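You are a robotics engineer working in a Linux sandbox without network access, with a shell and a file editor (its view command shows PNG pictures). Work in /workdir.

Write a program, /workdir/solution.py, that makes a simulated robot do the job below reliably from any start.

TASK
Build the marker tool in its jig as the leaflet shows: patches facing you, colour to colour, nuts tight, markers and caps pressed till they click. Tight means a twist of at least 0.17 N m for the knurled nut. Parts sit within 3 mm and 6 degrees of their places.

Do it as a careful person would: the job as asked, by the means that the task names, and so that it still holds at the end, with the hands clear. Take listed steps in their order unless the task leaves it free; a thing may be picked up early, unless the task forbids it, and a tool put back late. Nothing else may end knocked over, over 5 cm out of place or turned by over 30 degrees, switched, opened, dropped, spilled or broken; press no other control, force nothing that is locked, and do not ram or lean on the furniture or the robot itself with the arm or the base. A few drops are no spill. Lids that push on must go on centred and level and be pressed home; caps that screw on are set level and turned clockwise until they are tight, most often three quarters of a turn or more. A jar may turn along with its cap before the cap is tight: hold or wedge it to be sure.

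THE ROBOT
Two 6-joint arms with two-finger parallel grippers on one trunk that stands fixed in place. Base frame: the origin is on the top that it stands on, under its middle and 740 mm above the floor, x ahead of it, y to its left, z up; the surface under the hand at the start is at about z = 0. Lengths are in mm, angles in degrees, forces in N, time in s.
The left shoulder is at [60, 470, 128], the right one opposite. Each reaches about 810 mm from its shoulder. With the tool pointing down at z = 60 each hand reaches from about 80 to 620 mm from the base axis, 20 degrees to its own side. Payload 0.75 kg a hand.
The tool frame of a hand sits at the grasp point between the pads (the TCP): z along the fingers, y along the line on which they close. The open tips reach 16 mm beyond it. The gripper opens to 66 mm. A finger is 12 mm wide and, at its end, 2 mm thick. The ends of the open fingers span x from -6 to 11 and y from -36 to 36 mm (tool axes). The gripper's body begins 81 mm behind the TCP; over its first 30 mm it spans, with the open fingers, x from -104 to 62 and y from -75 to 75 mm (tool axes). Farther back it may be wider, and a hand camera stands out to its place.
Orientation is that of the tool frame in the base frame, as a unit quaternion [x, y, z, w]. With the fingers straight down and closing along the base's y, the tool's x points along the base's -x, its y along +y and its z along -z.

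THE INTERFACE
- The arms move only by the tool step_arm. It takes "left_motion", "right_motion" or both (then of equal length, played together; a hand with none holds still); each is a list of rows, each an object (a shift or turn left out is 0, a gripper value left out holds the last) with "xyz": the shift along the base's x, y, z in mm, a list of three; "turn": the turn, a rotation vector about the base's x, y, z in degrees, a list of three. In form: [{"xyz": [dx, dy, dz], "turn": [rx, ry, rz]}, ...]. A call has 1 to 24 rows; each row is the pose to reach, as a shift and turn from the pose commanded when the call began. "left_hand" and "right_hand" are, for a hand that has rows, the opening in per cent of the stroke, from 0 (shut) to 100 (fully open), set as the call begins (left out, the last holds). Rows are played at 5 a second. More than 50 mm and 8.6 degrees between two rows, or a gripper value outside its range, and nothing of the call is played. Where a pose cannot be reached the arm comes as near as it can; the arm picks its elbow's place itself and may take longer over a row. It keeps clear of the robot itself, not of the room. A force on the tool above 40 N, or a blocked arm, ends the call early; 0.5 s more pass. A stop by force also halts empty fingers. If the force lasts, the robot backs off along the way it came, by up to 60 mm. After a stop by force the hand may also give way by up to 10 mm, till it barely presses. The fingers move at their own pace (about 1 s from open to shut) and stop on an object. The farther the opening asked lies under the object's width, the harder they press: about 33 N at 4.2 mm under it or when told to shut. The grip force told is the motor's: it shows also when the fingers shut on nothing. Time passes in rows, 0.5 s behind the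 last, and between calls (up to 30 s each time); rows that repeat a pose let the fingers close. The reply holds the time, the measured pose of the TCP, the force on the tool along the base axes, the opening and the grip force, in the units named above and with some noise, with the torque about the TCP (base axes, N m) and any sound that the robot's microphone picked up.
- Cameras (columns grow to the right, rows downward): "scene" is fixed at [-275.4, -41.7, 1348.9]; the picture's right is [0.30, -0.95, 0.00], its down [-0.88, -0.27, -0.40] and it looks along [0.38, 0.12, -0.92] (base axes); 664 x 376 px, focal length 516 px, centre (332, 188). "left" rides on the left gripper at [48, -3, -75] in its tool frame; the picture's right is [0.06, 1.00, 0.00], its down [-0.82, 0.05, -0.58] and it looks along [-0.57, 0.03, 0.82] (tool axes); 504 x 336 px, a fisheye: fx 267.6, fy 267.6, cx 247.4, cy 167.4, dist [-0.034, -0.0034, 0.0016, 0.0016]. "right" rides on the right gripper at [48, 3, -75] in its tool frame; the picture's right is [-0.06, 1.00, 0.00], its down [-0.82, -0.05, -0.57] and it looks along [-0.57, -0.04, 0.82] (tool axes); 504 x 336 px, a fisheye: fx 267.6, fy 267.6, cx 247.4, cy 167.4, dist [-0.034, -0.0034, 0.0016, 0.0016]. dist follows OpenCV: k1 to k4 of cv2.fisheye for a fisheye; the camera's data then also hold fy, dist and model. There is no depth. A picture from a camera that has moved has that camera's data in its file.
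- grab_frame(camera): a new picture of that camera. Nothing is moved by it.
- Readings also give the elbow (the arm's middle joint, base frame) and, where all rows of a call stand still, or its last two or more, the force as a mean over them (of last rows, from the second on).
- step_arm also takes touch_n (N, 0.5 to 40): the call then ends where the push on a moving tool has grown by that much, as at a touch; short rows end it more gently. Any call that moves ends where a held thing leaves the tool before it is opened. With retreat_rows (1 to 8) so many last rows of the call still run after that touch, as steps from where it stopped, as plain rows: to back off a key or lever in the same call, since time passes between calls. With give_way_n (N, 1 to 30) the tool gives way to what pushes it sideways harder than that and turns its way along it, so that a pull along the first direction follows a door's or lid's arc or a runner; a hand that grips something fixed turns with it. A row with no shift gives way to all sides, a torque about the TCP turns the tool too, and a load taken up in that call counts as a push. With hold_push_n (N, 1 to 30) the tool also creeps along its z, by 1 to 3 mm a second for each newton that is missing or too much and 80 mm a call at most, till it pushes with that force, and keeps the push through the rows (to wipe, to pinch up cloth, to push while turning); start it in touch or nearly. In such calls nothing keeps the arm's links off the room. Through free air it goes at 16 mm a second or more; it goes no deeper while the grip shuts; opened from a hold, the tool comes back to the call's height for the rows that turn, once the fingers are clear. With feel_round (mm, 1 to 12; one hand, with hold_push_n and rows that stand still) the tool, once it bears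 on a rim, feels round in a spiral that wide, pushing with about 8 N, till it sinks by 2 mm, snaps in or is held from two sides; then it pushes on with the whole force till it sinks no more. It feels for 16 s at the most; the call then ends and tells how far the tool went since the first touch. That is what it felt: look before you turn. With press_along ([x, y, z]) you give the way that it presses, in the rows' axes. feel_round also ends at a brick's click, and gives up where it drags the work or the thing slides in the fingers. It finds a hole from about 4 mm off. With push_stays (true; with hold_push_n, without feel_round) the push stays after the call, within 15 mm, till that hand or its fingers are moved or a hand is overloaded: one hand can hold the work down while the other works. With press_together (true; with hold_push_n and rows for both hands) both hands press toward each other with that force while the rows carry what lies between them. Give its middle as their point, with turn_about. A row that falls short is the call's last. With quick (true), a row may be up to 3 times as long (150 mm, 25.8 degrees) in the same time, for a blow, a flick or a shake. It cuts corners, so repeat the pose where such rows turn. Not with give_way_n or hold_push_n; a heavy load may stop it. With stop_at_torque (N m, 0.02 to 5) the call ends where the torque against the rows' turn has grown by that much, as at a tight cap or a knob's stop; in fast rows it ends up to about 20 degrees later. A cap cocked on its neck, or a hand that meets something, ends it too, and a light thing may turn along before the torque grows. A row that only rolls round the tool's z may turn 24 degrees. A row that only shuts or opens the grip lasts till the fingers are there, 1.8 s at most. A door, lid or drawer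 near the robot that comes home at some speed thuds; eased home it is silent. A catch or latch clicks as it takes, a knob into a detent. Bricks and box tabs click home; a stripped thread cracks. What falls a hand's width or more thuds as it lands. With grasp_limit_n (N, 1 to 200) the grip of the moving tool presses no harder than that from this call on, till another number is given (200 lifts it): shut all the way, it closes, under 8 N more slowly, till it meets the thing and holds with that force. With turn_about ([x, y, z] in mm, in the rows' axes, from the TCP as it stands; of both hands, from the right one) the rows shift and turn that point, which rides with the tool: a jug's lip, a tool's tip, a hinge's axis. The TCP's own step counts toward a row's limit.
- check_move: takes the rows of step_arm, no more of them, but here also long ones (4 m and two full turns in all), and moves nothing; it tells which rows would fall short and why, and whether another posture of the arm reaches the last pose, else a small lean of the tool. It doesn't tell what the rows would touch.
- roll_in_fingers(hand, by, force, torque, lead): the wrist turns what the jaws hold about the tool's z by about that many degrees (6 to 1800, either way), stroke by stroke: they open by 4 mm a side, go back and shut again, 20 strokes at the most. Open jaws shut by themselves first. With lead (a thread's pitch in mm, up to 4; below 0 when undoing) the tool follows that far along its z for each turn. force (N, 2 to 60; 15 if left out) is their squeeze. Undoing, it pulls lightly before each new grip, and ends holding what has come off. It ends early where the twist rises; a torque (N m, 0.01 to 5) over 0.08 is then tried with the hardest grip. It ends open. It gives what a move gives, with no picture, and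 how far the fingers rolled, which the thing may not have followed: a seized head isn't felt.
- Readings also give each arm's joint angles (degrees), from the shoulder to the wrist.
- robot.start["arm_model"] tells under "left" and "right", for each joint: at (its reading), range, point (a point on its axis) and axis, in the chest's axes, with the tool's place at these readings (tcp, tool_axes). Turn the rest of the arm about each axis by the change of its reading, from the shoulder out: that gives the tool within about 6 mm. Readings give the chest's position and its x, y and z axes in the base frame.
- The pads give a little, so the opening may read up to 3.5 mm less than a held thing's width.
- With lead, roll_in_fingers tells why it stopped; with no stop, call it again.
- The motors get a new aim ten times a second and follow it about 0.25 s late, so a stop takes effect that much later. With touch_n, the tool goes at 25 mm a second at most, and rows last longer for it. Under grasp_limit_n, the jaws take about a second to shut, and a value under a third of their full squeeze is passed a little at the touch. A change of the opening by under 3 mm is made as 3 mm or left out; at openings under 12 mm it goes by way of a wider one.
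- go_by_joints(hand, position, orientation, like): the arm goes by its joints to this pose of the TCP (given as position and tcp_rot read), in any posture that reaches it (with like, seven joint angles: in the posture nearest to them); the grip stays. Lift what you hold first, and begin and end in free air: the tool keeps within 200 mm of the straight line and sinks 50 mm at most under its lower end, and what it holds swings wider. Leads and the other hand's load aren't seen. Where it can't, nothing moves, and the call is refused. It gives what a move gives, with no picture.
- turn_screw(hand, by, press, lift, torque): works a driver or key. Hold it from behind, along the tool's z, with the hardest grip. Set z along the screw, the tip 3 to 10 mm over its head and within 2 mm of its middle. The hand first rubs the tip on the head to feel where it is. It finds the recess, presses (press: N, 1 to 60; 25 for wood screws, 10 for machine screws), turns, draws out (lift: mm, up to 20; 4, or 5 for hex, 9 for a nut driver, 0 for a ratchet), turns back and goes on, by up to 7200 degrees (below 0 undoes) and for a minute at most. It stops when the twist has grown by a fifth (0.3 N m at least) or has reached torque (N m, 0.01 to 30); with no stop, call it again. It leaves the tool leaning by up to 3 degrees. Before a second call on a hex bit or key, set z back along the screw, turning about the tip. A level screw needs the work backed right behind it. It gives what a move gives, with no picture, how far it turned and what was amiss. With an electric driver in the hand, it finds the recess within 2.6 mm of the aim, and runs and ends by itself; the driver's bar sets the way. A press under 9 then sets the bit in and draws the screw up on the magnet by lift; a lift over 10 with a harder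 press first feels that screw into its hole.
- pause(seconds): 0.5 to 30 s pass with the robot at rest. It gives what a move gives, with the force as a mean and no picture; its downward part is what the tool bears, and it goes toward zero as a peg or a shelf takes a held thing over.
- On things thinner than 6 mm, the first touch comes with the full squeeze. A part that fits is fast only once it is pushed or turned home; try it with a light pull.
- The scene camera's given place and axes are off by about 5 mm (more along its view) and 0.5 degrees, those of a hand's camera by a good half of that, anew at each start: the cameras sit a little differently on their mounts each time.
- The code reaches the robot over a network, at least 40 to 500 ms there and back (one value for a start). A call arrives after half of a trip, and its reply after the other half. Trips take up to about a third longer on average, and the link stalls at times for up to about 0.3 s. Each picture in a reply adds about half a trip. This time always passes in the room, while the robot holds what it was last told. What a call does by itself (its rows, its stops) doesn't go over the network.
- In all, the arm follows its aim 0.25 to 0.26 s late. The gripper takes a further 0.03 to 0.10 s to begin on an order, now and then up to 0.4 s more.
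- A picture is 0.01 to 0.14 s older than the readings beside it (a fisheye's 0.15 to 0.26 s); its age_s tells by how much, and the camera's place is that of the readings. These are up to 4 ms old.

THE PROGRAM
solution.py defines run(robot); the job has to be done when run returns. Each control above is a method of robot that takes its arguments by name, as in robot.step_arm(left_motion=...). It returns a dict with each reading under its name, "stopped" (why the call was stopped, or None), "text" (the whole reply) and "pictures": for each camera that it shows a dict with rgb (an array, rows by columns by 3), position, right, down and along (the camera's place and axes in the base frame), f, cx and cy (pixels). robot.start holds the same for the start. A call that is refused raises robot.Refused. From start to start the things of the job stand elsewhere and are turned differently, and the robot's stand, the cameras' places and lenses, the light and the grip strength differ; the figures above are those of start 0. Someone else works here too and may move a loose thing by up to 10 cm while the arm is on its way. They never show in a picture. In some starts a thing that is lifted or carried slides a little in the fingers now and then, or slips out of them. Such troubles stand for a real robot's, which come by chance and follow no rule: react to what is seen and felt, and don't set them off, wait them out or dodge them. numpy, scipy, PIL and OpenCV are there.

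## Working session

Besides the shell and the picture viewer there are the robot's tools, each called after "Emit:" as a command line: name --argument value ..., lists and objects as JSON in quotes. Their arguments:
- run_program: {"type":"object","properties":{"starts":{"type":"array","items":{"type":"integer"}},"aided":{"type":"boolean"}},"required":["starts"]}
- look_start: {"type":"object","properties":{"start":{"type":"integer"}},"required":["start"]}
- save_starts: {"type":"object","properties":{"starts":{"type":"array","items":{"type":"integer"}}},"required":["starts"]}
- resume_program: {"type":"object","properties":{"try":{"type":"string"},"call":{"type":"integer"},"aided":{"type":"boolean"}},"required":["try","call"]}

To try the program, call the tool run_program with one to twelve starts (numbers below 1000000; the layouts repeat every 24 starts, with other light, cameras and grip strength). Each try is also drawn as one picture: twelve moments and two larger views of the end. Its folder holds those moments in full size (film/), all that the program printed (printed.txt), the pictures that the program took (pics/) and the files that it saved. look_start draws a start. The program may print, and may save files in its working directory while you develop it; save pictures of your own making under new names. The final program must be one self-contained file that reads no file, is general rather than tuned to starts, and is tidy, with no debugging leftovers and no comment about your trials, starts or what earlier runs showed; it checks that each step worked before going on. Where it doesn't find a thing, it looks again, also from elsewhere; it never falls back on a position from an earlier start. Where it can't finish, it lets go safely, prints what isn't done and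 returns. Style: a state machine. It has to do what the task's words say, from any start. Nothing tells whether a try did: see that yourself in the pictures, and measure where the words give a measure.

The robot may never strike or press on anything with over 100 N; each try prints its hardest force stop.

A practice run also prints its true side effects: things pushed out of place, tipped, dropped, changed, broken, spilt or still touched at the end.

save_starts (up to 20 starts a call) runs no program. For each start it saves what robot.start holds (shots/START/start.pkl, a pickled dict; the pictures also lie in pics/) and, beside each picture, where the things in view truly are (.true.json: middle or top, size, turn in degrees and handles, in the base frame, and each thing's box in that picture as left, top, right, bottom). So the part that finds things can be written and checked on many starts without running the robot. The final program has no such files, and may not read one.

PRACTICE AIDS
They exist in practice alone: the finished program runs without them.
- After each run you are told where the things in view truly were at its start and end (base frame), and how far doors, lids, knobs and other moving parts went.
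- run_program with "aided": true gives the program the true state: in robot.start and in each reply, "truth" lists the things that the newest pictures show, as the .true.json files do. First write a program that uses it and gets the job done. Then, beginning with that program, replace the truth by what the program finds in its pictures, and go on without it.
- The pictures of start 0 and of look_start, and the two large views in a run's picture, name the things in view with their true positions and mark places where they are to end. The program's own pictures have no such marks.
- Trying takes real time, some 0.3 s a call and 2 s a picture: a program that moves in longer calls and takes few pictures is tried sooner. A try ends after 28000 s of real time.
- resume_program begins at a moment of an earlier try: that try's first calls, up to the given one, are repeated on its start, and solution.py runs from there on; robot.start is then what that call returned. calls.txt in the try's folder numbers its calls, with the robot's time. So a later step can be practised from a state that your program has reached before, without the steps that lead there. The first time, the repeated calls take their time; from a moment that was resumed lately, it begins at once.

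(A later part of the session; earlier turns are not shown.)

```bash
cd /workdir && cat src/k_cell.py src/b_arm.py
```

```text
# ------------------------------------------------------------------ the cell

PARK = {"left": (300, 470, 260), "right": (300, -470, 260)}
# Place of the tool, heading of the camera, lean and its heading.
SURVEY = {
    "left": [((190, 270, 200), -15, -20, -5), ((180, 140, 210), 0, -25, -20), ((190, 260, 210), 25, 20, -155),
             ((350, 110, 180), 70, 25, -110), ((420, 470, 210), 155, -25, 170), ((340, 420, 210), 25, -25, 30),
             ((260, 440, 220), 15, -20, 0), ((410, 460, 190), 25, 30, -145), ((220, 430, 180), -45, 0, 0),
             ((170, 80, 210), 125, 30, -35), ((390, 280, 210), 165, 20, -20), ((410, 490, 250), -170, 30, 20)],
    "right": [((390, -110, 230), -65, 20, 100), ((390, -40, 200), -35, 25, 130), ((160, 30, 200), 5, 20, 160),
              ((170, -110, 220), 95, -20, 90), ((310, -100, 190), 95, -20, 85), ((320, -180, 190), 100, 5, -55),
              ((350, -170, 200), 160, 20, -35), ((410, -100, 230), -180, 30, -25)],
}


class Cell:
    """The two arms in their room, and what they have found there."""

    def __init__(self, robot):
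        self.robot, self.room = robot, Room()
        self.left, self.right = self.arms = [Arm(self, side) for side in ("left", "right")]
        self.views, self.combings, self.clicks = [], 0, 0
        self.jig, self.loaded = None, False

    def call(self, name, **arguments):
        reply = getattr(self.robot, name)(**arguments)
        if reply.get("heard"): print("  HEARD", reply["heard"])  # DEV
        self.clicks += any(word in str(reply.get("heard")) for word in ("snap", "click"))
        if "left_position" in reply:
            for arm in self.arms:
                arm.take(reply)
                if arm.load is not None:
                    arm.load.T = arm.T @ arm.hold
        return reply

    def picture(self, arm):
        return View(arm, self.call("grab_frame", camera=arm.side)["pictures"][arm.side])

    def travel(self, arm, q, rest=2, width=None):
        """Goes to joint readings through free air, after the other arm has made room."""
        for other in self.arms:
            if other is not arm and q is not None:
                self.park(other)
        self.go(arm, q, rest, width)

    def park(self, arm):
        if norm(arm.T[:3, 3] - PARK[arm.side]) > 40:
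            self.go(arm, reachable(arm, pose(PARK[arm.side], tool_turn(0))), 0)

    def go(self, arm, q, rest, width=None):
        """The fingers narrow before the way, and widen after it."""
        if width is not None and width < arm.width - 2:
            arm.grip(width, 4)
        way = None if q is None else self.room.way(arm, q, arm.width)
        if way is None:
            raise Trouble(f"the {arm.side} arm has no free way")
        arm.follow(way, rest=rest)
        if width is not None and width > arm.width + 2:
            arm.grip(width, 4)

    def look_from(self, arm, q):
        self.travel(arm, q, width=66 if arm.load is None else None)
        return self.picture(arm)

    def arm_for(self, point):
        return self.left if point[1] > -30 else self.right

    def look_at(self, point, looks, far=150.0, skip=(), slant=5):
        """Views of a point along about the given headings."""
        arm, views = self.arm_for(point), []
        for look in looks:
            q = viewpoint(self.room, arm, point, look, far, skip, slant)
            if q is not None and self.room.way(arm, q, 66, False) is not None:
                views.append(self.look_from(arm, q))
        return views

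    def look_over(self):
        """Views of the whole bench, with both hands."""
        views = []
        for arm in self.arms:
            for point, *turns in SURVEY[arm.side]:
                for lift in (0, 50):
                    q = reachable(arm, pose(point + lift * EZ, tool_turn(*turns)))
                    if q is not None and self.room.clearance(arm, q, 66) > 5 and self.room.way(arm, q, 66, False) is not None:
                        views.append(self.look_from(arm, q))
                        break
        return views

    def comb(self):
        """Closer views of the whole bench, from other sides each time."""
        self.combings += 1
        views = []
        for row, y in enumerate(range(540, -240, -130)):
            for column, x in enumerate((150, 310, 470)[::1 - 2 * (row % 2)]):
                point = np.array([x, y, 0.0])
                swing = wrap(100 * (row + column) + 70 * self.combings, 240)
                views += self.look_at(point, [azimuth(point - self.arm_for(point).shoulder) + swing], 240, self.room.things)
        return views

    def add(self, kind, T, colour=None, shape=None):
        self.room.things.append(Thing(kind, shape or SHAPES[kind], T, colour))
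        return self.room.things[-1]

    def survey(self):
        """Looks over the bench with both hands, calibrates the arms and finds the large things."""
        room = self.room
        guess = self.add("leaflet", pose((455, 200, 0), about(1, 30)), shape=Shape([(0, 10, -260, 260, 0, 330)]))
        try:
            self.views = self.look_over()
        finally:
            room.things.remove(guess)
        points = calibrate(self.arms, self.views)
        for arm in self.arms:
            balance_colours(arm, self.views)
        jig, share = find_big("jig", Chart(self.views, (80, 420, 0, 400)), [], yaws=range(78, 103, 3))
        if share < 0.4:
            raise Trouble("the jig was not found")
        for arm in self.arms:
            arm.fix[14] -= jig[2, 3]
        for view in self.views:
            view.set_pose(shifted(view.T, -jig[2, 3] * EZ))
        self.jig = self.add("jig", flat_pose(*jig[:2, 3], 0, yaw_of(jig) - 180))
        bench = self.jig.T @ flat_pose(0, 0, 0, 90)
        room.wall = place(bench, (0, 436, 0))[1]
        self.add("other kit", bench, shape=Shape([(-60, 215, -900, -405, 0, 80), (250, 420, -900, -535, 0, 260)]))
        room.things.append(find_leaflet(bench, points - jig[2, 3] * EZ, self.views, room.standing()))
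        chart = Chart(self.views, step=2.5)
        for kind, yaws in (("marker rack", range(-150, -30, 4)), ("plate rack", range(-150, -30, 4))):
            T, share = find_big(kind, chart, room.standing(), yaws=yaws)
            if share > 0.35:
                self.add(kind, T)

    def drift(self, views):
        """The small motion from the surveyed jig to the one in some views: what the arm's calibration leaves there."""
        jig, shape = self.jig, SHAPES["loaded jig" if self.loaded else "jig"]
        others = [t for t in self.room.standing(jig) if not (self.loaded and t.kind == "housing")]
        fits = [fit_edges(shape, jig.T @ pose(along * EX), views, (1.5, 1.5, 1, 0.1, 0.1, 0.2), others)
                for along in (0, -2.5, 2.5, -5, 5)]
        T, share = max(fits, key=lambda fit: fit[1] - 0.004 * norm(fit[0][:3, 3] - jig.T[:3, 3]) ** 2)
        print("  drift", T[:3, 3] - jig.T[:3, 3], round(share, 2))  # DEV
        return T @ inverse(jig.T) if share > 0.4 else pose()

    @property
    def holes(self):
        return [t.T @ pose((x, 0, 8.5)) for t in self.room.things if t.kind == "marker rack" for x in (-52, 0, 52)]

    def fill_rack(self, markers):
        """Takes markers that did not show to stand in the rack's other holes, till a closer look tells."""
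        free = [T for T in self.holes if all(m.T is None or norm(m.T - T) > 5 for m in markers)]
        for marker, T in zip([m for m in markers if m.T is None], free):
            marker.T = T

    def detect(self, lost, views, bounds=BENCH, blanks=()):
        """Looks for lost parts in the views, the plainest kinds first. Blanks are places known to be empty."""
        room, fine, coarse = self.room, Chart(views, bounds, 2.0), Chart(views, bounds, 3.0)
        of = lambda *kinds: [part for part in lost if part.kind in kinds and part.T is None]
        for part in lost:
            part.T = None
        for part in of("housing"):
            T, share = find_big("housing", fine, room.standing(), yaws=range(0, 180, 4))
            if share > 0.4:
                part.T = T if patches_lead(T, views, room.standing()) > 0 else T @ flat_pose(0, 0, 0, 180)
        for part in of("plate"):
            T, share = find_big("plate", fine, room.standing(), (16.0, 0.0), range(0, 180, 4))
            part.T = T if share > 0.4 else None
        for part in of("marker"):
            shown = [colour_shown(part, T, views, room.standing()) for T in self.holes]
            part.T = self.holes[np.argmax(shown)] if max(shown, default=0) > 0.3 else None
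        if of("nut"):
            for part, (found, likeness) in zip(of("nut"), find_nuts(fine, room.standing())):
                part.T = found.T if likeness > 0.5 else None
        for colour, *sought in [(colour, "plunger", "cap", "marker") for colour in COLOURS] + [(None, "spring"), (None, "nut")]:
            wanted = [part for part in of(*sought) if part.colour == colour]
            kinds = sorted({part.kind for part in wanted})
            readings = find_blobs(coarse, kinds, colour, room.standing(), 5 if colour else 10) if wanted else []
            for found, contrast in readings:
                part = next((part for part in wanted if part.kind == found.kind and part.T is None), None)
                if part is not None and contrast > 0.4 and all(norm(found.middle - p) > 15 for p in blanks):
                    part.T = found.T


# -------------------------------------------------------------------- motion

# How far each joint trails its aim: an offset, its sag for 100 mm of its load's lever, its friction, and
# the friction's growth with that lever. The values are refined as the arm moves.
LAG = np.array([[0, 0, 0.17, 0], [0.1, -0.36, 0.22, 0.21], [0.1, -0.18, 0.2, 0.09],
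                [0, 0, 0.12, 0], [-0.05, -0.15, 0.22, 0], [0, 0, 0.2, 0]])
LAG_SPREAD = np.array([[0.1, 0, 0.08, 0], [0.15, 0.15, 0.1, 0.08], [0.15, 0.07, 0.1, 0.04],
                       [0.1, 0.2, 0.07, 0], [0.1, 0.2, 0.08, 0.1], [0.1, 0, 0.08, 0]])
GIVE = np.array([0.3, 0.3, 0.13, 0.3, 0.15, 3.5])  # degrees for each N m
BEARING = 13.0  # N upward, more than the joints' friction feigns
SCATTER = 0.08  # degrees by which a joint that is driven is apt to miss


def least_step(J, miss):
    """The joint step that best takes away a miss. It drives few joints, since each that is driven scatters."""
    options = []
    for driven in itertools.product((0, 1), repeat=6):
        A = J * driven
        step = np.linalg.solve(A.T @ A + 1e-4 * np.eye(6), A.T @ miss)
        options.append((norm(miss - A @ step) ** 2 + norm(SCATTER * A) ** 2, step))
    return min(options, key=lambda option: option[0])[1]


class Arm(Linkage):
    """Moves one arm in true coordinates, making up for its joints' friction."""

    def __init__(self, cell, side):
        super().__init__(side)
        self.cell, self.side = cell, side
        self.lag_model, self.lag_doubt = LAG.copy(), np.array([np.diag(spread ** 2) for spread in LAG_SPREAD])
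        self.way = np.zeros(6)
        self.reading_bias, self.cast = [], np.zeros(2, np.float32)
        self.q = self.width = self.force = self.torque = self.read = None
        self.take(cell.robot.start)
        self.aim = self.aim_q = self.astray = None
        self.forget_aim()
        self.opening, self.load, self.hold = 100.0, None, None

    def take(self, reply):
        get = lambda name: reply[f"{self.side}_{name}"]
        self.read = pose(get("position"), Rotation.from_quat(get("tcp_rot")).as_matrix())
        self.q = self.refine(np.delete(np.array(get("joint angles"), float), 2), self.read)
        self.width = get("width")
        self.force = np.array(reply.get(f"{self.side}_mean force", get("force")))
        self.torque = np.array(get("ft_torque"))

    @property
    def T(self):
        return self.tool(self.q)

    def forget_aim(self):
        """After a stop or a push the robot aims somewhere near the pose that it measures."""
        self.aim, self.aim_q, self.astray = self.read, self.q.copy(), True

    def renew_aim(self):
        """Gives the robot a known aim again, where the arm stands in free air."""
        q = self.q + self.lag(self.q, 0)
        T = self.nominal(q)
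        try:
            reply = self.cell.call("go_by_joints", hand=self.side, position=T[:3, 3].tolist(),
                                   orientation=Rotation.from_matrix(T[:3, :3]).as_quat().tolist(),
                                   like=np.insert(q, 2, 0).tolist())
        except self.cell.robot.Refused:
            return
        if reply["stopped"]:
            self.forget_aim()
        else:
            self.aim, self.aim_q, self.astray = T, q, False

    def rows(self, poses):
        twists = [twist_between(self.aim, T) for T in poses]
        return [{"xyz": t[:3].tolist(), "turn": t[3:].tolist()} for t in twists]

    def play(self, aims, width=None, **options):
        """Commands joint aims as they are, row by row. Returns the last reply."""
        if width is not None:
            self.opening = float(np.clip(width / 0.66, 0, 100))
            options[f"{self.side}_hand"] = self.opening
        reply = None
        for first in range(0, len(aims), 24):
            part = aims[first:first + 24]
            poses = [self.nominal(q) for q in part]
            reply = self.cell.call("step_arm", **{f"{self.side}_motion": self.rows(poses)}, **options)
            if reply["stopped"] or "out of reach" in reply["text"]:
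                self.forget_aim()
                reply["stopped"] = reply["stopped"] or "out of reach"
                break
            self.aim, self.aim_q = poses[-1], part[-1]
        return reply

    def subdivide(self, aims, speed):
        """Joint aims with rows put in so that no step is longer than speed allows."""
        out, last = [], self.aim_q
        for q in aims:
            fine = [self.nominal(last + (q - last) * t) for t in np.linspace(0, 1, 5)]
            steps = [twist_between(a, b) for a, b in zip(fine, fine[1:])]
            need = 4 * max(max(norm(s[:3]) / speed, norm(s[3:]) / 7.6) for s in steps)
            count = max(1, math.ceil(max(need, np.abs(q - last).max() / 12)))
            out += [last + (q - last) * (i + 1) / count for i in range(count)]
            last = q
        return out

    def lag_terms(self, q, way):
        T, points, axes = self.chain(q)
        masses = ((points[2], 0.2 * (np.arange(6) < 2)), (points[3], 0.2), (points[3] + 100 * T[:3, 2], 0.6))
        lever = sum(share * (np.cross(EZ, at - points) * axes).sum(1) for at, share in masses) / 100
        return np.c_[np.ones(6), lever, way * np.ones(6), way * np.abs(lever)]

    def lag(self, q, way):
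        """How far the aims lie from joints that turn up (1) or down (-1), or rest free of friction (0)."""
        return (self.lag_terms(q, way) * self.lag_model).sum(1)

    def lead(self, path):
        """The aims that bring the joints along a path in spite of their friction."""
        aims, last = [], self.q
        for q in path:
            moving = np.abs(q - last) > 0.04
            self.way = np.where(moving, np.sign(q - last), self.way)
            last = np.where(moving, q, last)
            aims.append(last + self.lag(q, self.way * moving))
        return aims

    def follow(self, path, speed=42.0, rest=1, free=True):
        """Goes through joint readings. In free air it learns how far the joints trail."""
        before = self.q if len(path) < 2 else path[-2]
        aims = self.subdivide(self.lead(path), speed)
        reply = self.play(aims + aims[-1:] * rest)
        if not free:
            return
        if reply["stopped"]:
            raise Trouble(f"the {self.side} arm was stopped: {reply['stopped']}")
        if rest and norm(self.miss(self.tool(path[-1]))) > 30:
            self.forget_aim()
            raise Trouble(f"the {self.side} arm did not get where it was sent")
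        if self.astray:
            self.renew_aim()
        elif rest:
            self.learn(np.abs(path[-1] - before) > 0.08)

    def learn(self, driven):
        """Takes note of how far the joints that were driven now trail."""
        terms, surprise = self.lag_terms(self.q, self.way), self.aim_q - self.q - self.lag(self.q, self.way)
        for j in np.flatnonzero(driven):
            doubt = self.lag_doubt[j]
            doubt[0, 0] += 0.04 ** 2 + 0.1 * min(max(abs(surprise[j]) - 0.3, 0), 0.5) ** 2
            gain = doubt @ terms[j] / (terms[j] @ doubt @ terms[j] + 0.15 ** 2)
            self.lag_model[j] += gain * np.clip(surprise[j], -0.8, 0.8)
            doubt -= np.outer(gain, terms[j] @ doubt)

    def line(self, T, start=None, step=20.0):
        """Joint readings along the straight line to T, or None where there are none."""
        q = self.q if start is None else start
        first = self.tool(q)
        twist = twist_between(first, T)
        count = max(1, math.ceil(max(norm(twist[:3]) / step, norm(twist[3:]) / 6)))
        path = []
        for i in range(count):
            new = self.solve(twisted(first, twist * (i + 1) / count), q)
            if new is None or np.abs(new - q).max() > 45:
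                return None
            path.append(new)
            q = new
        return path

    def move(self, T, speed=30.0, **options):
        path = self.line(T, step=0.8 * speed)
        if path is None:
            raise Trouble(f"the {self.side} arm has no straight way")
        self.follow(path, speed + 14, **options)

    def miss(self, T, point=(0, 0, 0)):
        """How far a point of the tool is from where it would be with the tool at T."""
        return place(T, point) - place(self.T, point)

    def settle(self, T, point=(0, 0, 0), side=0.5, height=1.0, tries=6, yaw=1.5):
        """Corrects the pose until the tool's point is within the given bounds, or rises off what it bears on."""
        bounds = np.array([side, side, height, 1.2, 1.2, yaw])
        for _ in range(tries):
            if self.force[2] > BEARING:
                T = shifted(T, (height + 0.3 - self.miss(T, point)[2]) * EZ)
            miss = np.r_[self.miss(T, point), twist_between(self.T, T)[3:]] / bounds
            if max(norm(miss[:2]), *np.abs(miss[2:])) < 1:
                return
            self.follow([self.q + least_step(self.jacobian(self.q, place(self.read, point)) / bounds[:, None], miss)])

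    def swing(self, point, rise):
        """The joint step that raises a point of the tool by the shoulder alone."""
        return rise / self.jacobian(self.q, place(self.read, point))[2, 1] * (np.arange(6) == 1)

    def bend(self, force, point):
        """How far the joints' aims have to lie beyond a touch for the tool to press with a force at a point."""
        return GIVE * (np.degrees(self.jacobian(self.q, point)[:3]).T @ force) / 1000

    def grip(self, width, rows=1, **options):
        """Works the fingers with the joints aimed at the middle of their friction, where they don't creep."""
        self.play([self.q + self.lag(self.q, 0)] * rows, width, **options)
```

```bash
cd /workdir && cat src/h_find.py
```

```text
# ------------------------------------------------------------ finding things

BENCH = (0.0, 620.0, -290.0, 660.0)


class Chart:
    """A grid over a part of the bench, onto which the views are laid at a chosen height."""

    def __init__(self, views, bounds=BENCH, step=2.0):
        self.views, self.step = views, step
        self.xy = np.stack(np.meshgrid(np.arange(*bounds[:2], step), np.arange(*bounds[2:], step), indexing="ij"), -1)
        self.fields = {}

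    def points(self, z):
        return np.dstack([self.xy, z + np.zeros(self.xy.shape[:2])])

    def laid(self, z, others=()):
        """For each view, its pixel under each cell, and how much it counts there."""
        points = self.points(z)
        for view in self.views:
            weight = np.clip((560 - np.linalg.norm(points - view.eye, axis=-1)) / 260, 0, 1)
            uv = np.zeros(self.xy.shape, np.float32)
            uv[weight > 0], seen = in_sight(view, points[weight > 0], others)
            weight[weight > 0] *= seen
            yield view, uv, weight.astype(np.float32)

    def edges(self, z):
        """The edges at a height, as vectors of twice their direction."""
        if z not in self.fields:
            total, count = 0.0, 0.7
            for view, uv, weight in self.laid(z):
                image = np.log(cv2.GaussianBlur(sample(view.rgb, uv).astype(np.float32), (0, 0), 0.7) + 12)
                gx, gy = (cv2.Sobel(image, -1, *order) / 8 for order in ((0, 1), (1, 0)))
                field = np.dstack([(gx * gx - gy * gy).sum(2), 2 * (gx * gy).sum(2)])
                weight = cv2.erode(weight, np.ones((5, 5)))
                total += field * (weight / (np.hypot(field[..., 0], field[..., 1]) + 0.004))[..., None]
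                count += weight
            self.fields[z] = cv2.GaussianBlur(total / count[..., None], (0, 0), 0.8)
        return self.fields[z]

    def peaks(self, score, count, apart):
        """The cells of the best scores that lie some way apart."""
        score, found = score.copy(), []
        for _ in range(count):
            cell = np.unravel_index(score.argmax(), score.shape)
            found.append(cell)
            score[np.linalg.norm(self.xy - self.xy[cell], axis=-1) < apart] = -np.inf
        return found

    def likely_poses(self, shape, base, levels, yaws, count=3):
        """Upright poses at which a shape's level edges best match those of the chart."""
        half, scores = int(shape.radius / self.step + norm(shape.middle[:2]) / self.step) + 2, []
        for yaw in yaws:
            score = 0.0
            for level in levels:
                edges = shape.edges[(np.abs(shape.edges[:, 2] - level) < 0.1) & (np.abs(shape.edges[:, 5]) < 0.1)]
                at = np.rint(edges[:, :3] @ about(2, yaw).T / self.step).astype(int) + half
                twice = 2 * (np.arctan2(edges[:, 4], edges[:, 3]) + math.radians(yaw + 90))
                for k, part in enumerate((np.cos(twice), np.sin(twice))):
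                    kernel = np.zeros((2 * half + 1,) * 2, np.float32)
                    np.add.at(kernel, (at[:, 0], at[:, 1]), part)
                    score += cv2.filter2D(self.edges(base + level)[..., k], -1, kernel, borderType=cv2.BORDER_CONSTANT)
            scores.append(score)
        best = np.argmax(scores, axis=0)
        return [flat_pose(*self.xy[c], base, yaws[best[c]]) for c in self.peaks(np.max(scores, axis=0), count, 25)]


def nearest_views(views, point, count=7, others=()):
    """The closest views that have a point in sight."""
    around = point + np.array([(0, 0, 0), (25, 0, 0), (-25, 0, 0), (0, 25, 0), (0, -25, 0)])
    seeing = [v for v in views if norm(v.eye - point) < 520 and in_sight(v, around, others)[1].sum() > 1]
    return sorted(seeing, key=lambda v: norm(v.eye - point))[:count]


LEVELS = {"jig": (10, 84.5), "marker rack": (8.5, 40.5), "plate rack": (8,), "housing": (80,), "plate": (10,)}


def find_big(kind, chart, others, bases=(0.0,), yaws=range(0, 360, 4)):
    """The best pose of an upright thing with straight edges, and the share of its edges found."""
    shape, fits = SHAPES[kind], []
    for base in bases:
        for T in chart.likely_poses(shape, base, LEVELS[kind], yaws):
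            views = nearest_views(chart.views, place(T, shape.middle))
            for turned in (T, T @ flat_pose(0, 0, 0, 180)) if kind in ("housing", "plate rack") else (T,):
                turned = shifted(turned, place(T, shape.middle) - place(turned, shape.middle))
                fits.append(fit_edges(shape, turned, views, (4, 4, 4, 1, 1, 3), others))
    return max(fits, key=lambda fit: fit[1])


# Colours are log(R / G), log(B / G), counted from a neutral grey.
HUES = {"orange": (0.64, -0.77), "purple": (0.44, 0.9), "teal": (-1.0, 0.05)}
MAT_COLOUR = np.array([-0.18, 0.15])


def chroma(view):
    if "chroma" not in view.cache:
        light = np.log(cv2.GaussianBlur(view.rgb.astype(np.float32), (0, 0), 0.8) + 3)
        view.cache["chroma"] = light[..., ::2] - light[..., 1:2]
    return view.cache["chroma"] - view.arm.cast


def balance_colours(arm, views):
    """Takes a camera's colour cast from the mat, which fills most of the bench."""
    points, arm.cast = Chart([], (80, 460, -200, 560), 12).points(0).reshape(-1, 3), np.zeros(2, np.float32)
    seen = [sample(chroma(v), uv[ok]) for v in views if v.arm is arm for uv, ok in [in_sight(v, points)]]
    arm.cast = (np.median(np.vstack(seen), axis=0) - MAT_COLOUR).astype(np.float32)


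def evidence(view, colour):
    """From 0 to 1, how much each pixel looks like a colour or, with none, like a spring's thin wire."""
    if ("evidence", colour) not in view.cache:
        if colour:
            a, b = HUES[colour]
            along, off = chroma(view) @ np.float32((a, b)), np.abs(chroma(view) @ np.float32((-b, a)))
            value = (along - 1.1 * np.maximum(off - 0.08, 0) - 0.22) / 0.2
        else:
            smooth = cv2.GaussianBlur(view.rgb, (0, 0), 0.8).astype(np.float32)
            plain = cv2.GaussianBlur(cv2.medianBlur(view.rgb, 9), (0, 0), 0.8).astype(np.float32)
            fine = cv2.GaussianBlur(np.linalg.norm(smooth - plain, axis=2), (0, 0), 0.8)
            value = np.maximum(fine / np.median(fine[open_mask(view) > 0]) - 1.3, 0) / 4
            value = cv2.morphologyEx(value, cv2.MORPH_CLOSE, cv2.getStructuringElement(cv2.MORPH_ELLIPSE, (5, 5)))
        view.cache["evidence", colour] = np.clip(value, 0, 1 if colour else 9).astype(np.float32)
    return view.cache["evidence", colour]


def own_evidence(view, thing, colour):
    """A mask of the pixels where a known thing itself shows a colour or fine lines."""
    mask = np.zeros(view.rgb.shape[:2], np.uint8)
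    if thing.kind == "housing" or thing.kind in ROUND and colour in (None, thing.colour):
        points = patch(BORES[COLOURS.index(colour)])[:, :3] if colour and thing.kind == "housing" else thing.shape.rims
        hull = cv2.convexHull(view.project(place(thing.T, points)).astype(np.int32))
        cv2.polylines(cv2.fillConvexPoly(mask, hull, 1), [hull], True, 1, 5)
    elif colour is None:
        for u, v in edge_samples(view, thing.shape, thing.T, spacing=2)[1]:
            cv2.circle(mask, (round(u), round(v)), 3, 1, -1)
    return mask > 0


def unexplained(view, colour, others):
    """The pixels where the known things give no evidence of their own."""
    mask = open_mask(view) > 0
    for thing in others:
        if thing.kind in SHAPES and angle_between(thing.middle - view.eye, view.T[:3, 2]) < 85:
            key = "own", thing.kind, thing.T.tobytes(), colour
            if key not in view.cache:
                view.cache[key] = np.nonzero(own_evidence(view, thing, colour))
            mask[view.cache[key]] = False
    return mask.astype(np.float32)


BORE_RINGS = np.array([ring(z, 8)[::3, :3] for z in (0, 30)])


class Blob:
    """The evidence for a small part round one place, against which its outline is tried."""

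    def __init__(self, views, colour, others, point, size):
        self.layers = []
        for view in views:
            far = norm(point - view.eye)
            grid = np.stack(np.meshgrid(np.arange(0, 504, 4), np.arange(0, 336, 4)), -1) + 1.5
            off = np.linalg.norm(grid - view.project(point), axis=-1)
            near = off < 1.3 * size * view.f / far + 6
            seen = near.astype(np.float32)
            seen[near] = in_sight(view, view.eye + view.rays(grid[near]) * (far - 16), others)[1]
            seen = (cv2.resize(seen, view.rgb.shape[1::-1]) > 0.7) * unexplained(view, colour, others)
            value = evidence(view, colour)
            if colour is None:
                core = cv2.resize((off < 11 * view.f / far).astype(np.float32), view.rgb.shape[1::-1]) * seen > 0.5
                value = np.minimum(value / max(np.percentile(value[core], 40), 0.5), 1) if core.any() else value
            both = np.dstack([((2.6 if colour else 2) * value - 1) * seen, seen]) * (far / view.f) ** 2
            self.layers.append((view, np.cumsum(both, axis=1, dtype=np.float32)))

    def score(self, shape, T):
        hollow = self.measure(place(T, BORE_RINGS), True) if shape.clear else (0, 0)
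        return self.measure(place(T, shape.rims))[0] - hollow[0]

    def measure(self, points, through=False):
        """The evidence inside the points' outline (or through two rings), less that against, and the area seen."""
        total = np.zeros(2)
        for view, sums in self.layers:
            uv = view.project(points).astype(np.float32)
            if through:
                area, uv = cv2.intersectConvexConvex(*map(cv2.convexHull, uv))
                if area < 4:
                    continue
            hull = cv2.convexHull(uv)[:, 0]
            hull = np.vstack([hull, hull[:1]])
            run = np.r_[0, np.cumsum(np.hypot(*np.diff(hull, axis=0).T))]
            at = np.linspace(0, run[-1], 161)
            u, v = np.interp(at, run, hull[:, 0]), np.interp(at, run, hull[:, 1])
            total += (v[2::2] - v[:-2:2]) @ sample(sums, np.c_[np.clip(u[1::2] - 0.5, 0, 503), v[1::2]])
        return total

    def climb(self, shape, T, moves, scales=(3, 1.5, 0.7)):
        """Moves a pose by the given twists while its score grows."""
        best = self.score(shape, T)
        for scale in scales:
            for _ in range(5):
                before = best
                for move in np.vstack([moves, -moves]):
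                    new = twisted(T, scale * move, place(T, shape.middle))
                    score = self.score(shape, new)
                    if score > best:
                        T, best = new, score
                if best == before:
                    break
        return T, best

    def contrast(self, shape, T):
        """How much more evidence there is inside the outline than round it, from 0 to about 1."""
        points = place(T, shape.rims)
        middle = place(T, shape.middle)
        inner, outer = self.measure(points), self.measure(points + 9 * unit(points - middle))
        around = (outer[0] - inner[0] - 50) / (outer[1] - inner[1] + 100)
        if shape.clear:
            inner -= self.measure(place(T, BORE_RINGS), True)
        return (min(inner[0] / (inner[1] + 100), 1) - around) / 2


def support(things, xy):
    """The height of what a small part would rest on."""
    points = np.concatenate([xy, np.full(np.shape(xy)[:-1] + (1,), 4.0)], -1)
    height = np.zeros(points.shape[:-1])
    for thing in things:
        if thing.kind in ("jig", "marker rack", "plate rack"):
            height = np.where(thing.distance(points) < 1, thing.shape.boxes[0, 2, 1], height)
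    return height


def is_lying(T):
    return abs(T[2, 2]) < 0.7


def is_upended(T):
    return T[2, 2] <= -0.7


def lying_pose(shape, point, yaw):
    """A round part lying on a point with its z axis along a heading."""
    R = np.c_[-EZ, heading(yaw + 90), heading(yaw)]
    return pose(point + EZ * shape.rounds[:, 4].max() - R @ shape.middle, R)


SLIDES, SPIN = np.eye(6)[:2], np.eye(6)[5:] * 3


def refit(thing, views, others, slack=3.0):
    """A resting part's pose as the views show it, and how sure it is that it is there (above 0.4: it is)."""
    shape, T, lying = thing.shape, thing.T, is_lying(thing.T)
    under = support(others, (thing.middle + np.outer((-1, 0, 1), thing.axis) * (shape.radius + 4))[:, :2])
    level = thing.kind in ROUND and (not lying or np.ptp(under) == 0 and thing.kind != "nut")
    if level and lying:
        T = lying_pose(shape, np.r_[thing.middle[:2], under[1]], azimuth(thing.axis))
    if thing.kind == "spring":
        blob = Blob(views, None, others, thing.middle, 45)
        T, _ = blob.climb(shape, T, np.vstack([SLIDES, SPIN]) if lying else SLIDES, (2, 1, 0.4))
        return T, blob.contrast(shape, T)
    tilt, rise = 0.5 if level else 4.0, 0.25 if thing.kind == "nut" else 0.7
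    T, share = fit_edges(shape, T, views, (slack, slack, rise, tilt, tilt, slack), others, (6, 4, 3, 2, 1.5, 1, 1))
    if thing.kind == "nut":
        return T, min(share * 1.3, nut_likeness(T, views, others))
    return T, min(share * 1.3, 1.5 * colour_shown(thing, T, views, others) if thing.colour else 1)


def held_part(view, thing, hold, point):
    """A thing's pose in the hand, where it may have slid down or turned about a point, and how sure that is."""
    def fit(slid, spread, reaches):
        T = shifted(view.tool @ hold, -slid * EZ)
        return fit_edges(thing.shape, T, [view], spread, (), reaches, view.tool[:3, :3], point)

    def merit(fit):
        shift = place(fit[0], point) - place(view.tool @ hold, point)
        turn = angle_between(fit[0][:3, 2], (view.tool @ hold)[:3, 2])
        return fit[1] + 0.08 * (fit is fits[0]) - 0.015 * norm(shift[:2]) - 0.04 * max(shift[2], 0) - 0.014 * turn

    fits = [fit(0, (0.4, 0.4, 0.5, 1, 0.6, 1), (4, 3, 2, 1.5, 1, 1))]
    fits += [fit(slid, (1.5, 0.4, 1.5, 1, turn, 1), (8, 5, 3, 2, 1.5, 1, 1)) for slid in (0, 4, 9) for turn in (0.6, 4)]
    T, share = max(fits, key=merit)
    return inverse(view.tool) @ T, share


def held_spring(view, hold):
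    """Shifts a helix sideways onto the wire, which is warmer in colour than what lies behind it.

    A shift toward the camera shows poorly, and counts half.
    """
    rgb, wire = cv2.GaussianBlur(view.rgb.astype(np.float32), (0, 0), 0.9), spring_wire()
    red, blue = np.exp(-view.arm.cast)
    warmth = rgb @ np.float32((red, 0.15, -blue)) / (cv2.GaussianBlur(rgb[..., 1], (0, 0), 8) + 10)
    moved = lambda x: hold @ pose((x[0], x[1], 0))

    def misfit(x):
        uv, seen = in_sight(view, place(view.tool @ moved(x), wire @ about(2, 20 * x[2])))
        aside = 1.8 * unit(np.gradient(uv, axis=0)[:, ::-1] * (1, -1))
        ridge = np.array([2, -1, -1]) @ sample(warmth, [uv, uv + aside, uv - aside])
        return 0.025 * norm(x[:2]) ** 2 - 30 * (np.clip(ridge, -0.12, 0.12) * seen).mean()

    starts = sorted(np.array(list(itertools.product(np.arange(-1.5, 2, 0.5), (0,), range(18)))), key=misfit)
    simplex = np.vstack([np.zeros(3), 0.4 * np.eye(3)])
    best = min((minimize(misfit, x, method="Nelder-Mead", options={"initial_simplex": x + simplex, "maxfev": 100})
                for x in starts[:4]), key=lambda fit: fit.fun)
    return moved(best.x * (0.5, 1, 1)), -best.fun


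def anchor_pose(thing, T, views, others):
    """The pose of a thing that takes a part, from views along one line that have it near T."""
    axes, spread = about(2, azimuth(thing.middle - views[-1].eye)), (0.7, 0.7, 0.5)
    fits = [fit_edges(thing.shape, shifted(T, axes @ shift), views, (*spread, 0.1, 0.1, 0.2), others, axes=axes)
            for shift in [np.zeros(3)] + [1.5 * heading(a) for a in range(0, 360, 60)]]
    found, share = max(fits, key=lambda fit: fit[1] - 0.015 * norm((fit[0][:3, 3] - T[:3, 3]) @ axes / spread) ** 2)
    print("  anchor", (found[:3, 3] - T[:3, 3]) @ axes, round(share, 2))  # DEV
    return found if share > 0.2 else T


def tip_pose(marker, views, others):
    """A fitted marker's pose, shifted to where its tip is. The tip has play, and shows higher the farther off it is."""
    T, axes = marker.T, about(2, azimuth(marker.middle - views[-1].eye))
    shift = lambda found: (place(found, 105.6 * EZ) - place(T, 105.6 * EZ)) @ axes
    fits = [fit_edges(marker.shape, shifted(T, axes @ start), views, (0.01, 2.5, 3.5, 1.5, 0.1, 0.2), others,
                      axes=axes, about=95 * EZ) for start in itertools.product((0,), (0, -2.2, 2.2), (-1, 2.5))]
    found, share = max(fits, key=lambda fit: fit[1] - 0.015 * norm((shift(fit[0]) - 1.2 * EZ) / (0.3, 1.8, 2.5)) ** 2)
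    _, aside, up = shift(found)
    print("  anchor", shift(found), round(share, 2))  # DEV
    return shifted(T, axes @ (np.clip(0.83 * (up - 1.85), -3, 3), aside, 0)) if share > 0.2 else T


def seated_pose(thing, views, others):
    """The pose of a part that is in its place or stands proud of it, and the share of its edges found."""
    spread = (0.5, 0.5, 3, 0.4, 0.4, 0.4) if thing.kind in ROUND else (2, 2, 3, 2, 2, 2)
    fits = [fit_edges(thing.shape, shifted(thing.T, up * EZ), views, spread, others, (6, 4, 3, 2, 1.5, 1, 1))
            for up in (0, 5, 10, 16)]
    return max(fits, key=lambda fit: fit[1] + 0.05 * (fit is fits[0]))


def glints_in(mouth, view):
    """Whether a spring's wire shows in the mouth of a bore."""
    uv, seen = in_sight(view, place(mouth, np.vstack([ring(0, r)[:, :3] for r in np.linspace(1, 8, 6)])))
    return seen.mean() > 0.6 and np.percentile(sample(evidence(view, None), uv[seen]), 95) > 1.2


def best_reading(views, kinds, colour, others, point):
    """The part, standing or lying, that best explains the views round a point, and how sure that is."""
    if "nut" in kinds:
        return fallen_nut(views, others, point)
    blob, tried = Blob(views, colour, others, point + 12 * EZ, 70), []
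    for kind in kinds:
        shape = SHAPES[kind]
        lying = [lying_pose(shape, point, yaw) for yaw in range(0, 180 if len(shape.rounds) == 1 else 360, 15)]
        for T, moves in ((pose(point), SLIDES), (max(lying, key=lambda T: blob.score(shape, T)), [*SLIDES, *SPIN])):
            T, score = blob.climb(shape, T, np.array(moves), (4, 2, 1))
            tried.append([Thing(kind, shape, T, colour), blob.contrast(shape, T), score])
    most = max(score for _, _, score in tried)
    for reading in tried:
        if colour and reading[1] > 0.4 and reading[2] > 0.6 * most:
            reading[0].T, reading[1] = refit(reading[0], views, others)
        elif colour:
            reading[1] = 0.0
    return max(tried, key=lambda reading: max(reading[1], 0) * reading[2])[:2]


def find_blobs(chart, kinds, colour, others, count):
    """Things of some kinds where a colour, or wire, stands out; each with its contrast, the best first."""
    floor = support(others, chart.xy)
    total, weights = 0.0, 0.0
    for view, uv, weight in chart.laid(floor + 10, others):
        weight = weight * sample(unexplained(view, colour, others), uv, cv2.INTER_NEAREST)
        spread = lambda image: cv2.GaussianBlur(image, (0, 0), (3 if colour else 5) / chart.step)
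        total = total + spread(sample(np.minimum(evidence(view, colour), 1), uv) * weight)
        weights = weights + spread(weight)
    score = total / (weights + 0.5) * (np.min([t.distance(chart.points(floor + 10)) for t in others], axis=0) > 4)
    found = []
    for cell in chart.peaks(score, count, 20):
        point = np.r_[chart.xy[cell], floor[cell]]
        if score[cell] > 0.2 and all(thing.distance(point + 10 * EZ) > 6 for thing, _ in found):
            thing, contrast = best_reading(nearest_views(chart.views, point + 10 * EZ, 6, others), kinds, colour, others, point)
            if all(norm(thing.middle - other.middle) > 14 for other, _ in found):
                found.append((thing, contrast))
    return sorted(found, key=lambda reading: -reading[1])


def nut_likeness(T, views, others):
    """Near 1 where the views show a grey disc with a dark hole in it."""
    values = []
    for view in views:
        facing = unit(view.eye - T[:3, 3]) @ T[:3, 2]
        z, r = (16, 7.5) if facing > 0 else (0, 5.5)
        uv, seen = in_sight(view, place(T, np.vstack([ring(z, 1.2)[:, :3], ring(z, r)[::4, :3]])), others)
        if seen.all() and abs(facing) > 0.3:
            light, tint = sample(view.rgb, uv).mean(1), np.median(sample(chroma(view), uv[12:]), axis=0)
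            hole = np.clip(3 * (1 - np.percentile(light[:12], 25) / np.percentile(light[12:], 20)), 0, 1)
            values.append(hole * (is_lying(T) or norm(tint) < 0.15))
    return sum(values) / (len(values) + 0.3)


def fallen_nut(views, others, point):
    """The nut, on its edge or on either end, that best explains the views round a point, and how sure that is."""
    shape = SHAPES["nut"]
    poses = [lying_pose(shape, point, yaw) for yaw in range(0, 360, 20)] + [pose(point), pose(point + 16 * EZ, about(0, 180))]
    T, _ = max((fit_edges(shape, T, views, (5, 5, 0.5, 1, 1, 8), others, (8, 6, 4, 3, 2, 1)) for T in poses), key=lambda fit: fit[1])
    nut = Thing("nut", shape, T)
    nut.T, sure = refit(nut, views, others)
    return nut, sure


def find_nuts(chart, others):
    """Nuts standing on the bench or on a base, each with how likely it is, the best first."""
    shape, found = SHAPES["nut"], []
    for base in (0.0, 10.0):
        for T in chart.likely_poses(shape, base, (16,), (0,), 12):
            if abs(support(others, T[:2, 3]) - base) < 3 and min(t.distance(place(T, (0, 0, 12))) for t in others) > 4:
                views = nearest_views(chart.views, T[:3, 3], 6, others)
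                T, share = fit_edges(shape, T, views, (3, 3, 1.5, 0.1, 0.1, 0.1), others, (3, 2, 1.5, 1))
                found.append((Thing("nut", shape, T), nut_likeness(T, views, others) * min(share / 0.4, 1)))
    return sorted(found, key=lambda reading: -reading[1])


def patches_lead(T, views, others):
    """Above 0 where the housing's patches show on the face that has them at the pose T, or its back shows plain."""
    lead = 0.0
    for sign, turned in ((1, T), (-1, T @ flat_pose(0, 0, 0, 180))):
        points = place(turned, [(x, -17.5, 64) for x in BORES])
        for view in views:
            uv, seen = in_sight(view, points, [*others, Thing("housing", SHAPES["housing"], T)], -0.3)
            shown = [2 * sample(evidence(view, colour), at[None])[0] - 1 for colour, at in zip(COLOURS, uv)]
            lead += sign * max(unit(points[1] - view.eye) @ turned[:3, 1] - 0.2, 0) * (seen @ shown)
    return lead


def find_leaflet(bench, points, views, others):
    """The leaflet leans back behind the jig; its print gives most of the scene's points."""
    points = place(inverse(bench), points)
    x, y, z = points[(points[:, 0] > 200) & (points[:, 2] > 5) & (np.abs(points[:, 1]) < 240)].T
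    A, usual = np.c_[np.ones(len(x)), y, z], np.array([248, 0, 0.58])
    plane, firm = usual, np.diag([0.01, 400, 25])
    for scale in (20, 10, 5, 3, 2, 2):
        weighted = A.T / (1 + ((x - A @ plane) / scale) ** 2) ** 2
        plane = np.linalg.solve(weighted @ A + firm, weighted @ x + firm @ usual)
    R = about(2, -math.degrees(math.atan(plane[1]))) @ about(1, math.degrees(math.atan(plane[2])))
    sheet, T = Shape([(0, 1, -210, 210, 0, 297)]), bench @ pose((plane[0], 0, 0), R)
    views = sorted(views, key=lambda view: -len(edge_samples(view, sheet, T)[0]))[:6]
    T, _ = max((fit_edges(sheet, T @ pose((0, side, 0)), views, (1, 8, 4, 0.3, 0.3, 0.3), others, (5, 3, 1.5), T[:3, :3])
                for side in range(-40, 41, 10)), key=lambda fit: fit[1])
    return Thing("leaflet", Shape([(0, 160, -216, 216, 0, 305), (-12, 0, -216, 216, -14, 8)]), T)


def open_end_lead(thing, views, others):
    """Above 0 where the hole of a cap or plunger shows, dark in a lighter rim, at the end at which its pose has it."""
    lead = 0.0
    for view in views:
        T, _ = refit(thing, [view], others)
        eye = place(inverse(T), view.eye)
        on_top = eye[2] > thing.shape.middle[2]
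        end = on_top * thing.shape.rounds[:, 3].max() * EZ
        facing, up = unit(eye - end)[2] * (1 if on_top else -1), unit(eye * (1, 1, 0))
        face = place(T, end + np.arange(-1, 1.1)[:, None, None] * up + np.arange(-7, 7.1, 0.2)[:, None] * np.cross(EZ, up))
        uv, seen = in_sight(view, face.reshape(-1, 3), others)
        if facing > 0.2 and seen.all():
            light = np.log(sample(cv2.GaussianBlur(view.rgb, (0, 0), 0.6), uv).max(1) + 3.0).reshape(face.shape[:2])
            rim = np.maximum(light[:, :13], light[:, -13:]).min()
            hollow = min(rim - np.percentile(light[:, 15:-15], 15) - 0.36, 0.5)
            lead += facing * (hollow if on_top != (thing.kind == "cap") else -hollow)
    return lead


def shows_neck(nut, views, others):
    """Whether the rim of a standing nut's neck shows on its upper end. Only steep views tell."""
    T, _ = refit(Thing("nut", nut.shape, pose(nut.middle - nut.shape.middle)), views, others)
    points, along, clear = place(T, ring(16, 7)[:, :3]), ring(16, 7)[:, 3:] @ T[:3, :3].T, []
    for view in views:
        uv, seen = in_sight(view, points, others)
        normals = unit((view.project(points + 0.1 * along) - uv)[:, ::-1] * (1, -1))
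        if seen.sum() > 4 and unit(view.eye - nut.middle)[2] > 0.62:
            clear.append(nearest_edges(view, uv[seen], normals[seen], 2.0)[1].mean())
    return np.mean(clear) > 0.6 if clear else is_upended(nut.T)


def is_reversed(thing, views, others):
    """Whether close views show a cap or a standing nut the other way round than its pose has it."""
    if thing.kind == "nut" and not is_lying(thing.T):
        return shows_neck(thing, views, others) != is_upended(thing.T)
    return thing.kind == "cap" and open_end_lead(thing, views, others) < -0.1


def end_for_end(thing):
    return thing.T @ twisted(pose(), np.r_[0, 0, 0, 180, 0, 0], thing.shape.middle)


def colour_shown(thing, T, views, others):
    """The share of a round part's coloured body that shows its colour, were it at the pose T."""
    z0, z1, r = max(thing.shape.rounds[:, 2:], key=lambda step: step[1] - step[0])
    points, total, count = np.linspace(z0 + 4, z1 - 4, 12)[:, None] * EZ, 0.0, 0.2
    for view in nearest_views(views, place(T, points[-1]), 6, others):
        toward = unit(place(inverse(T), view.eye) - points[-1]) * (1, 1, 0)
        uv, seen = in_sight(view, place(T, points + 0.8 * r * unit(toward)), others, 3.0)
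        total += toward @ toward * sample(evidence(view, thing.colour), uv[seen]).sum()
        count += toward @ toward * seen.sum()
    return total / count
```

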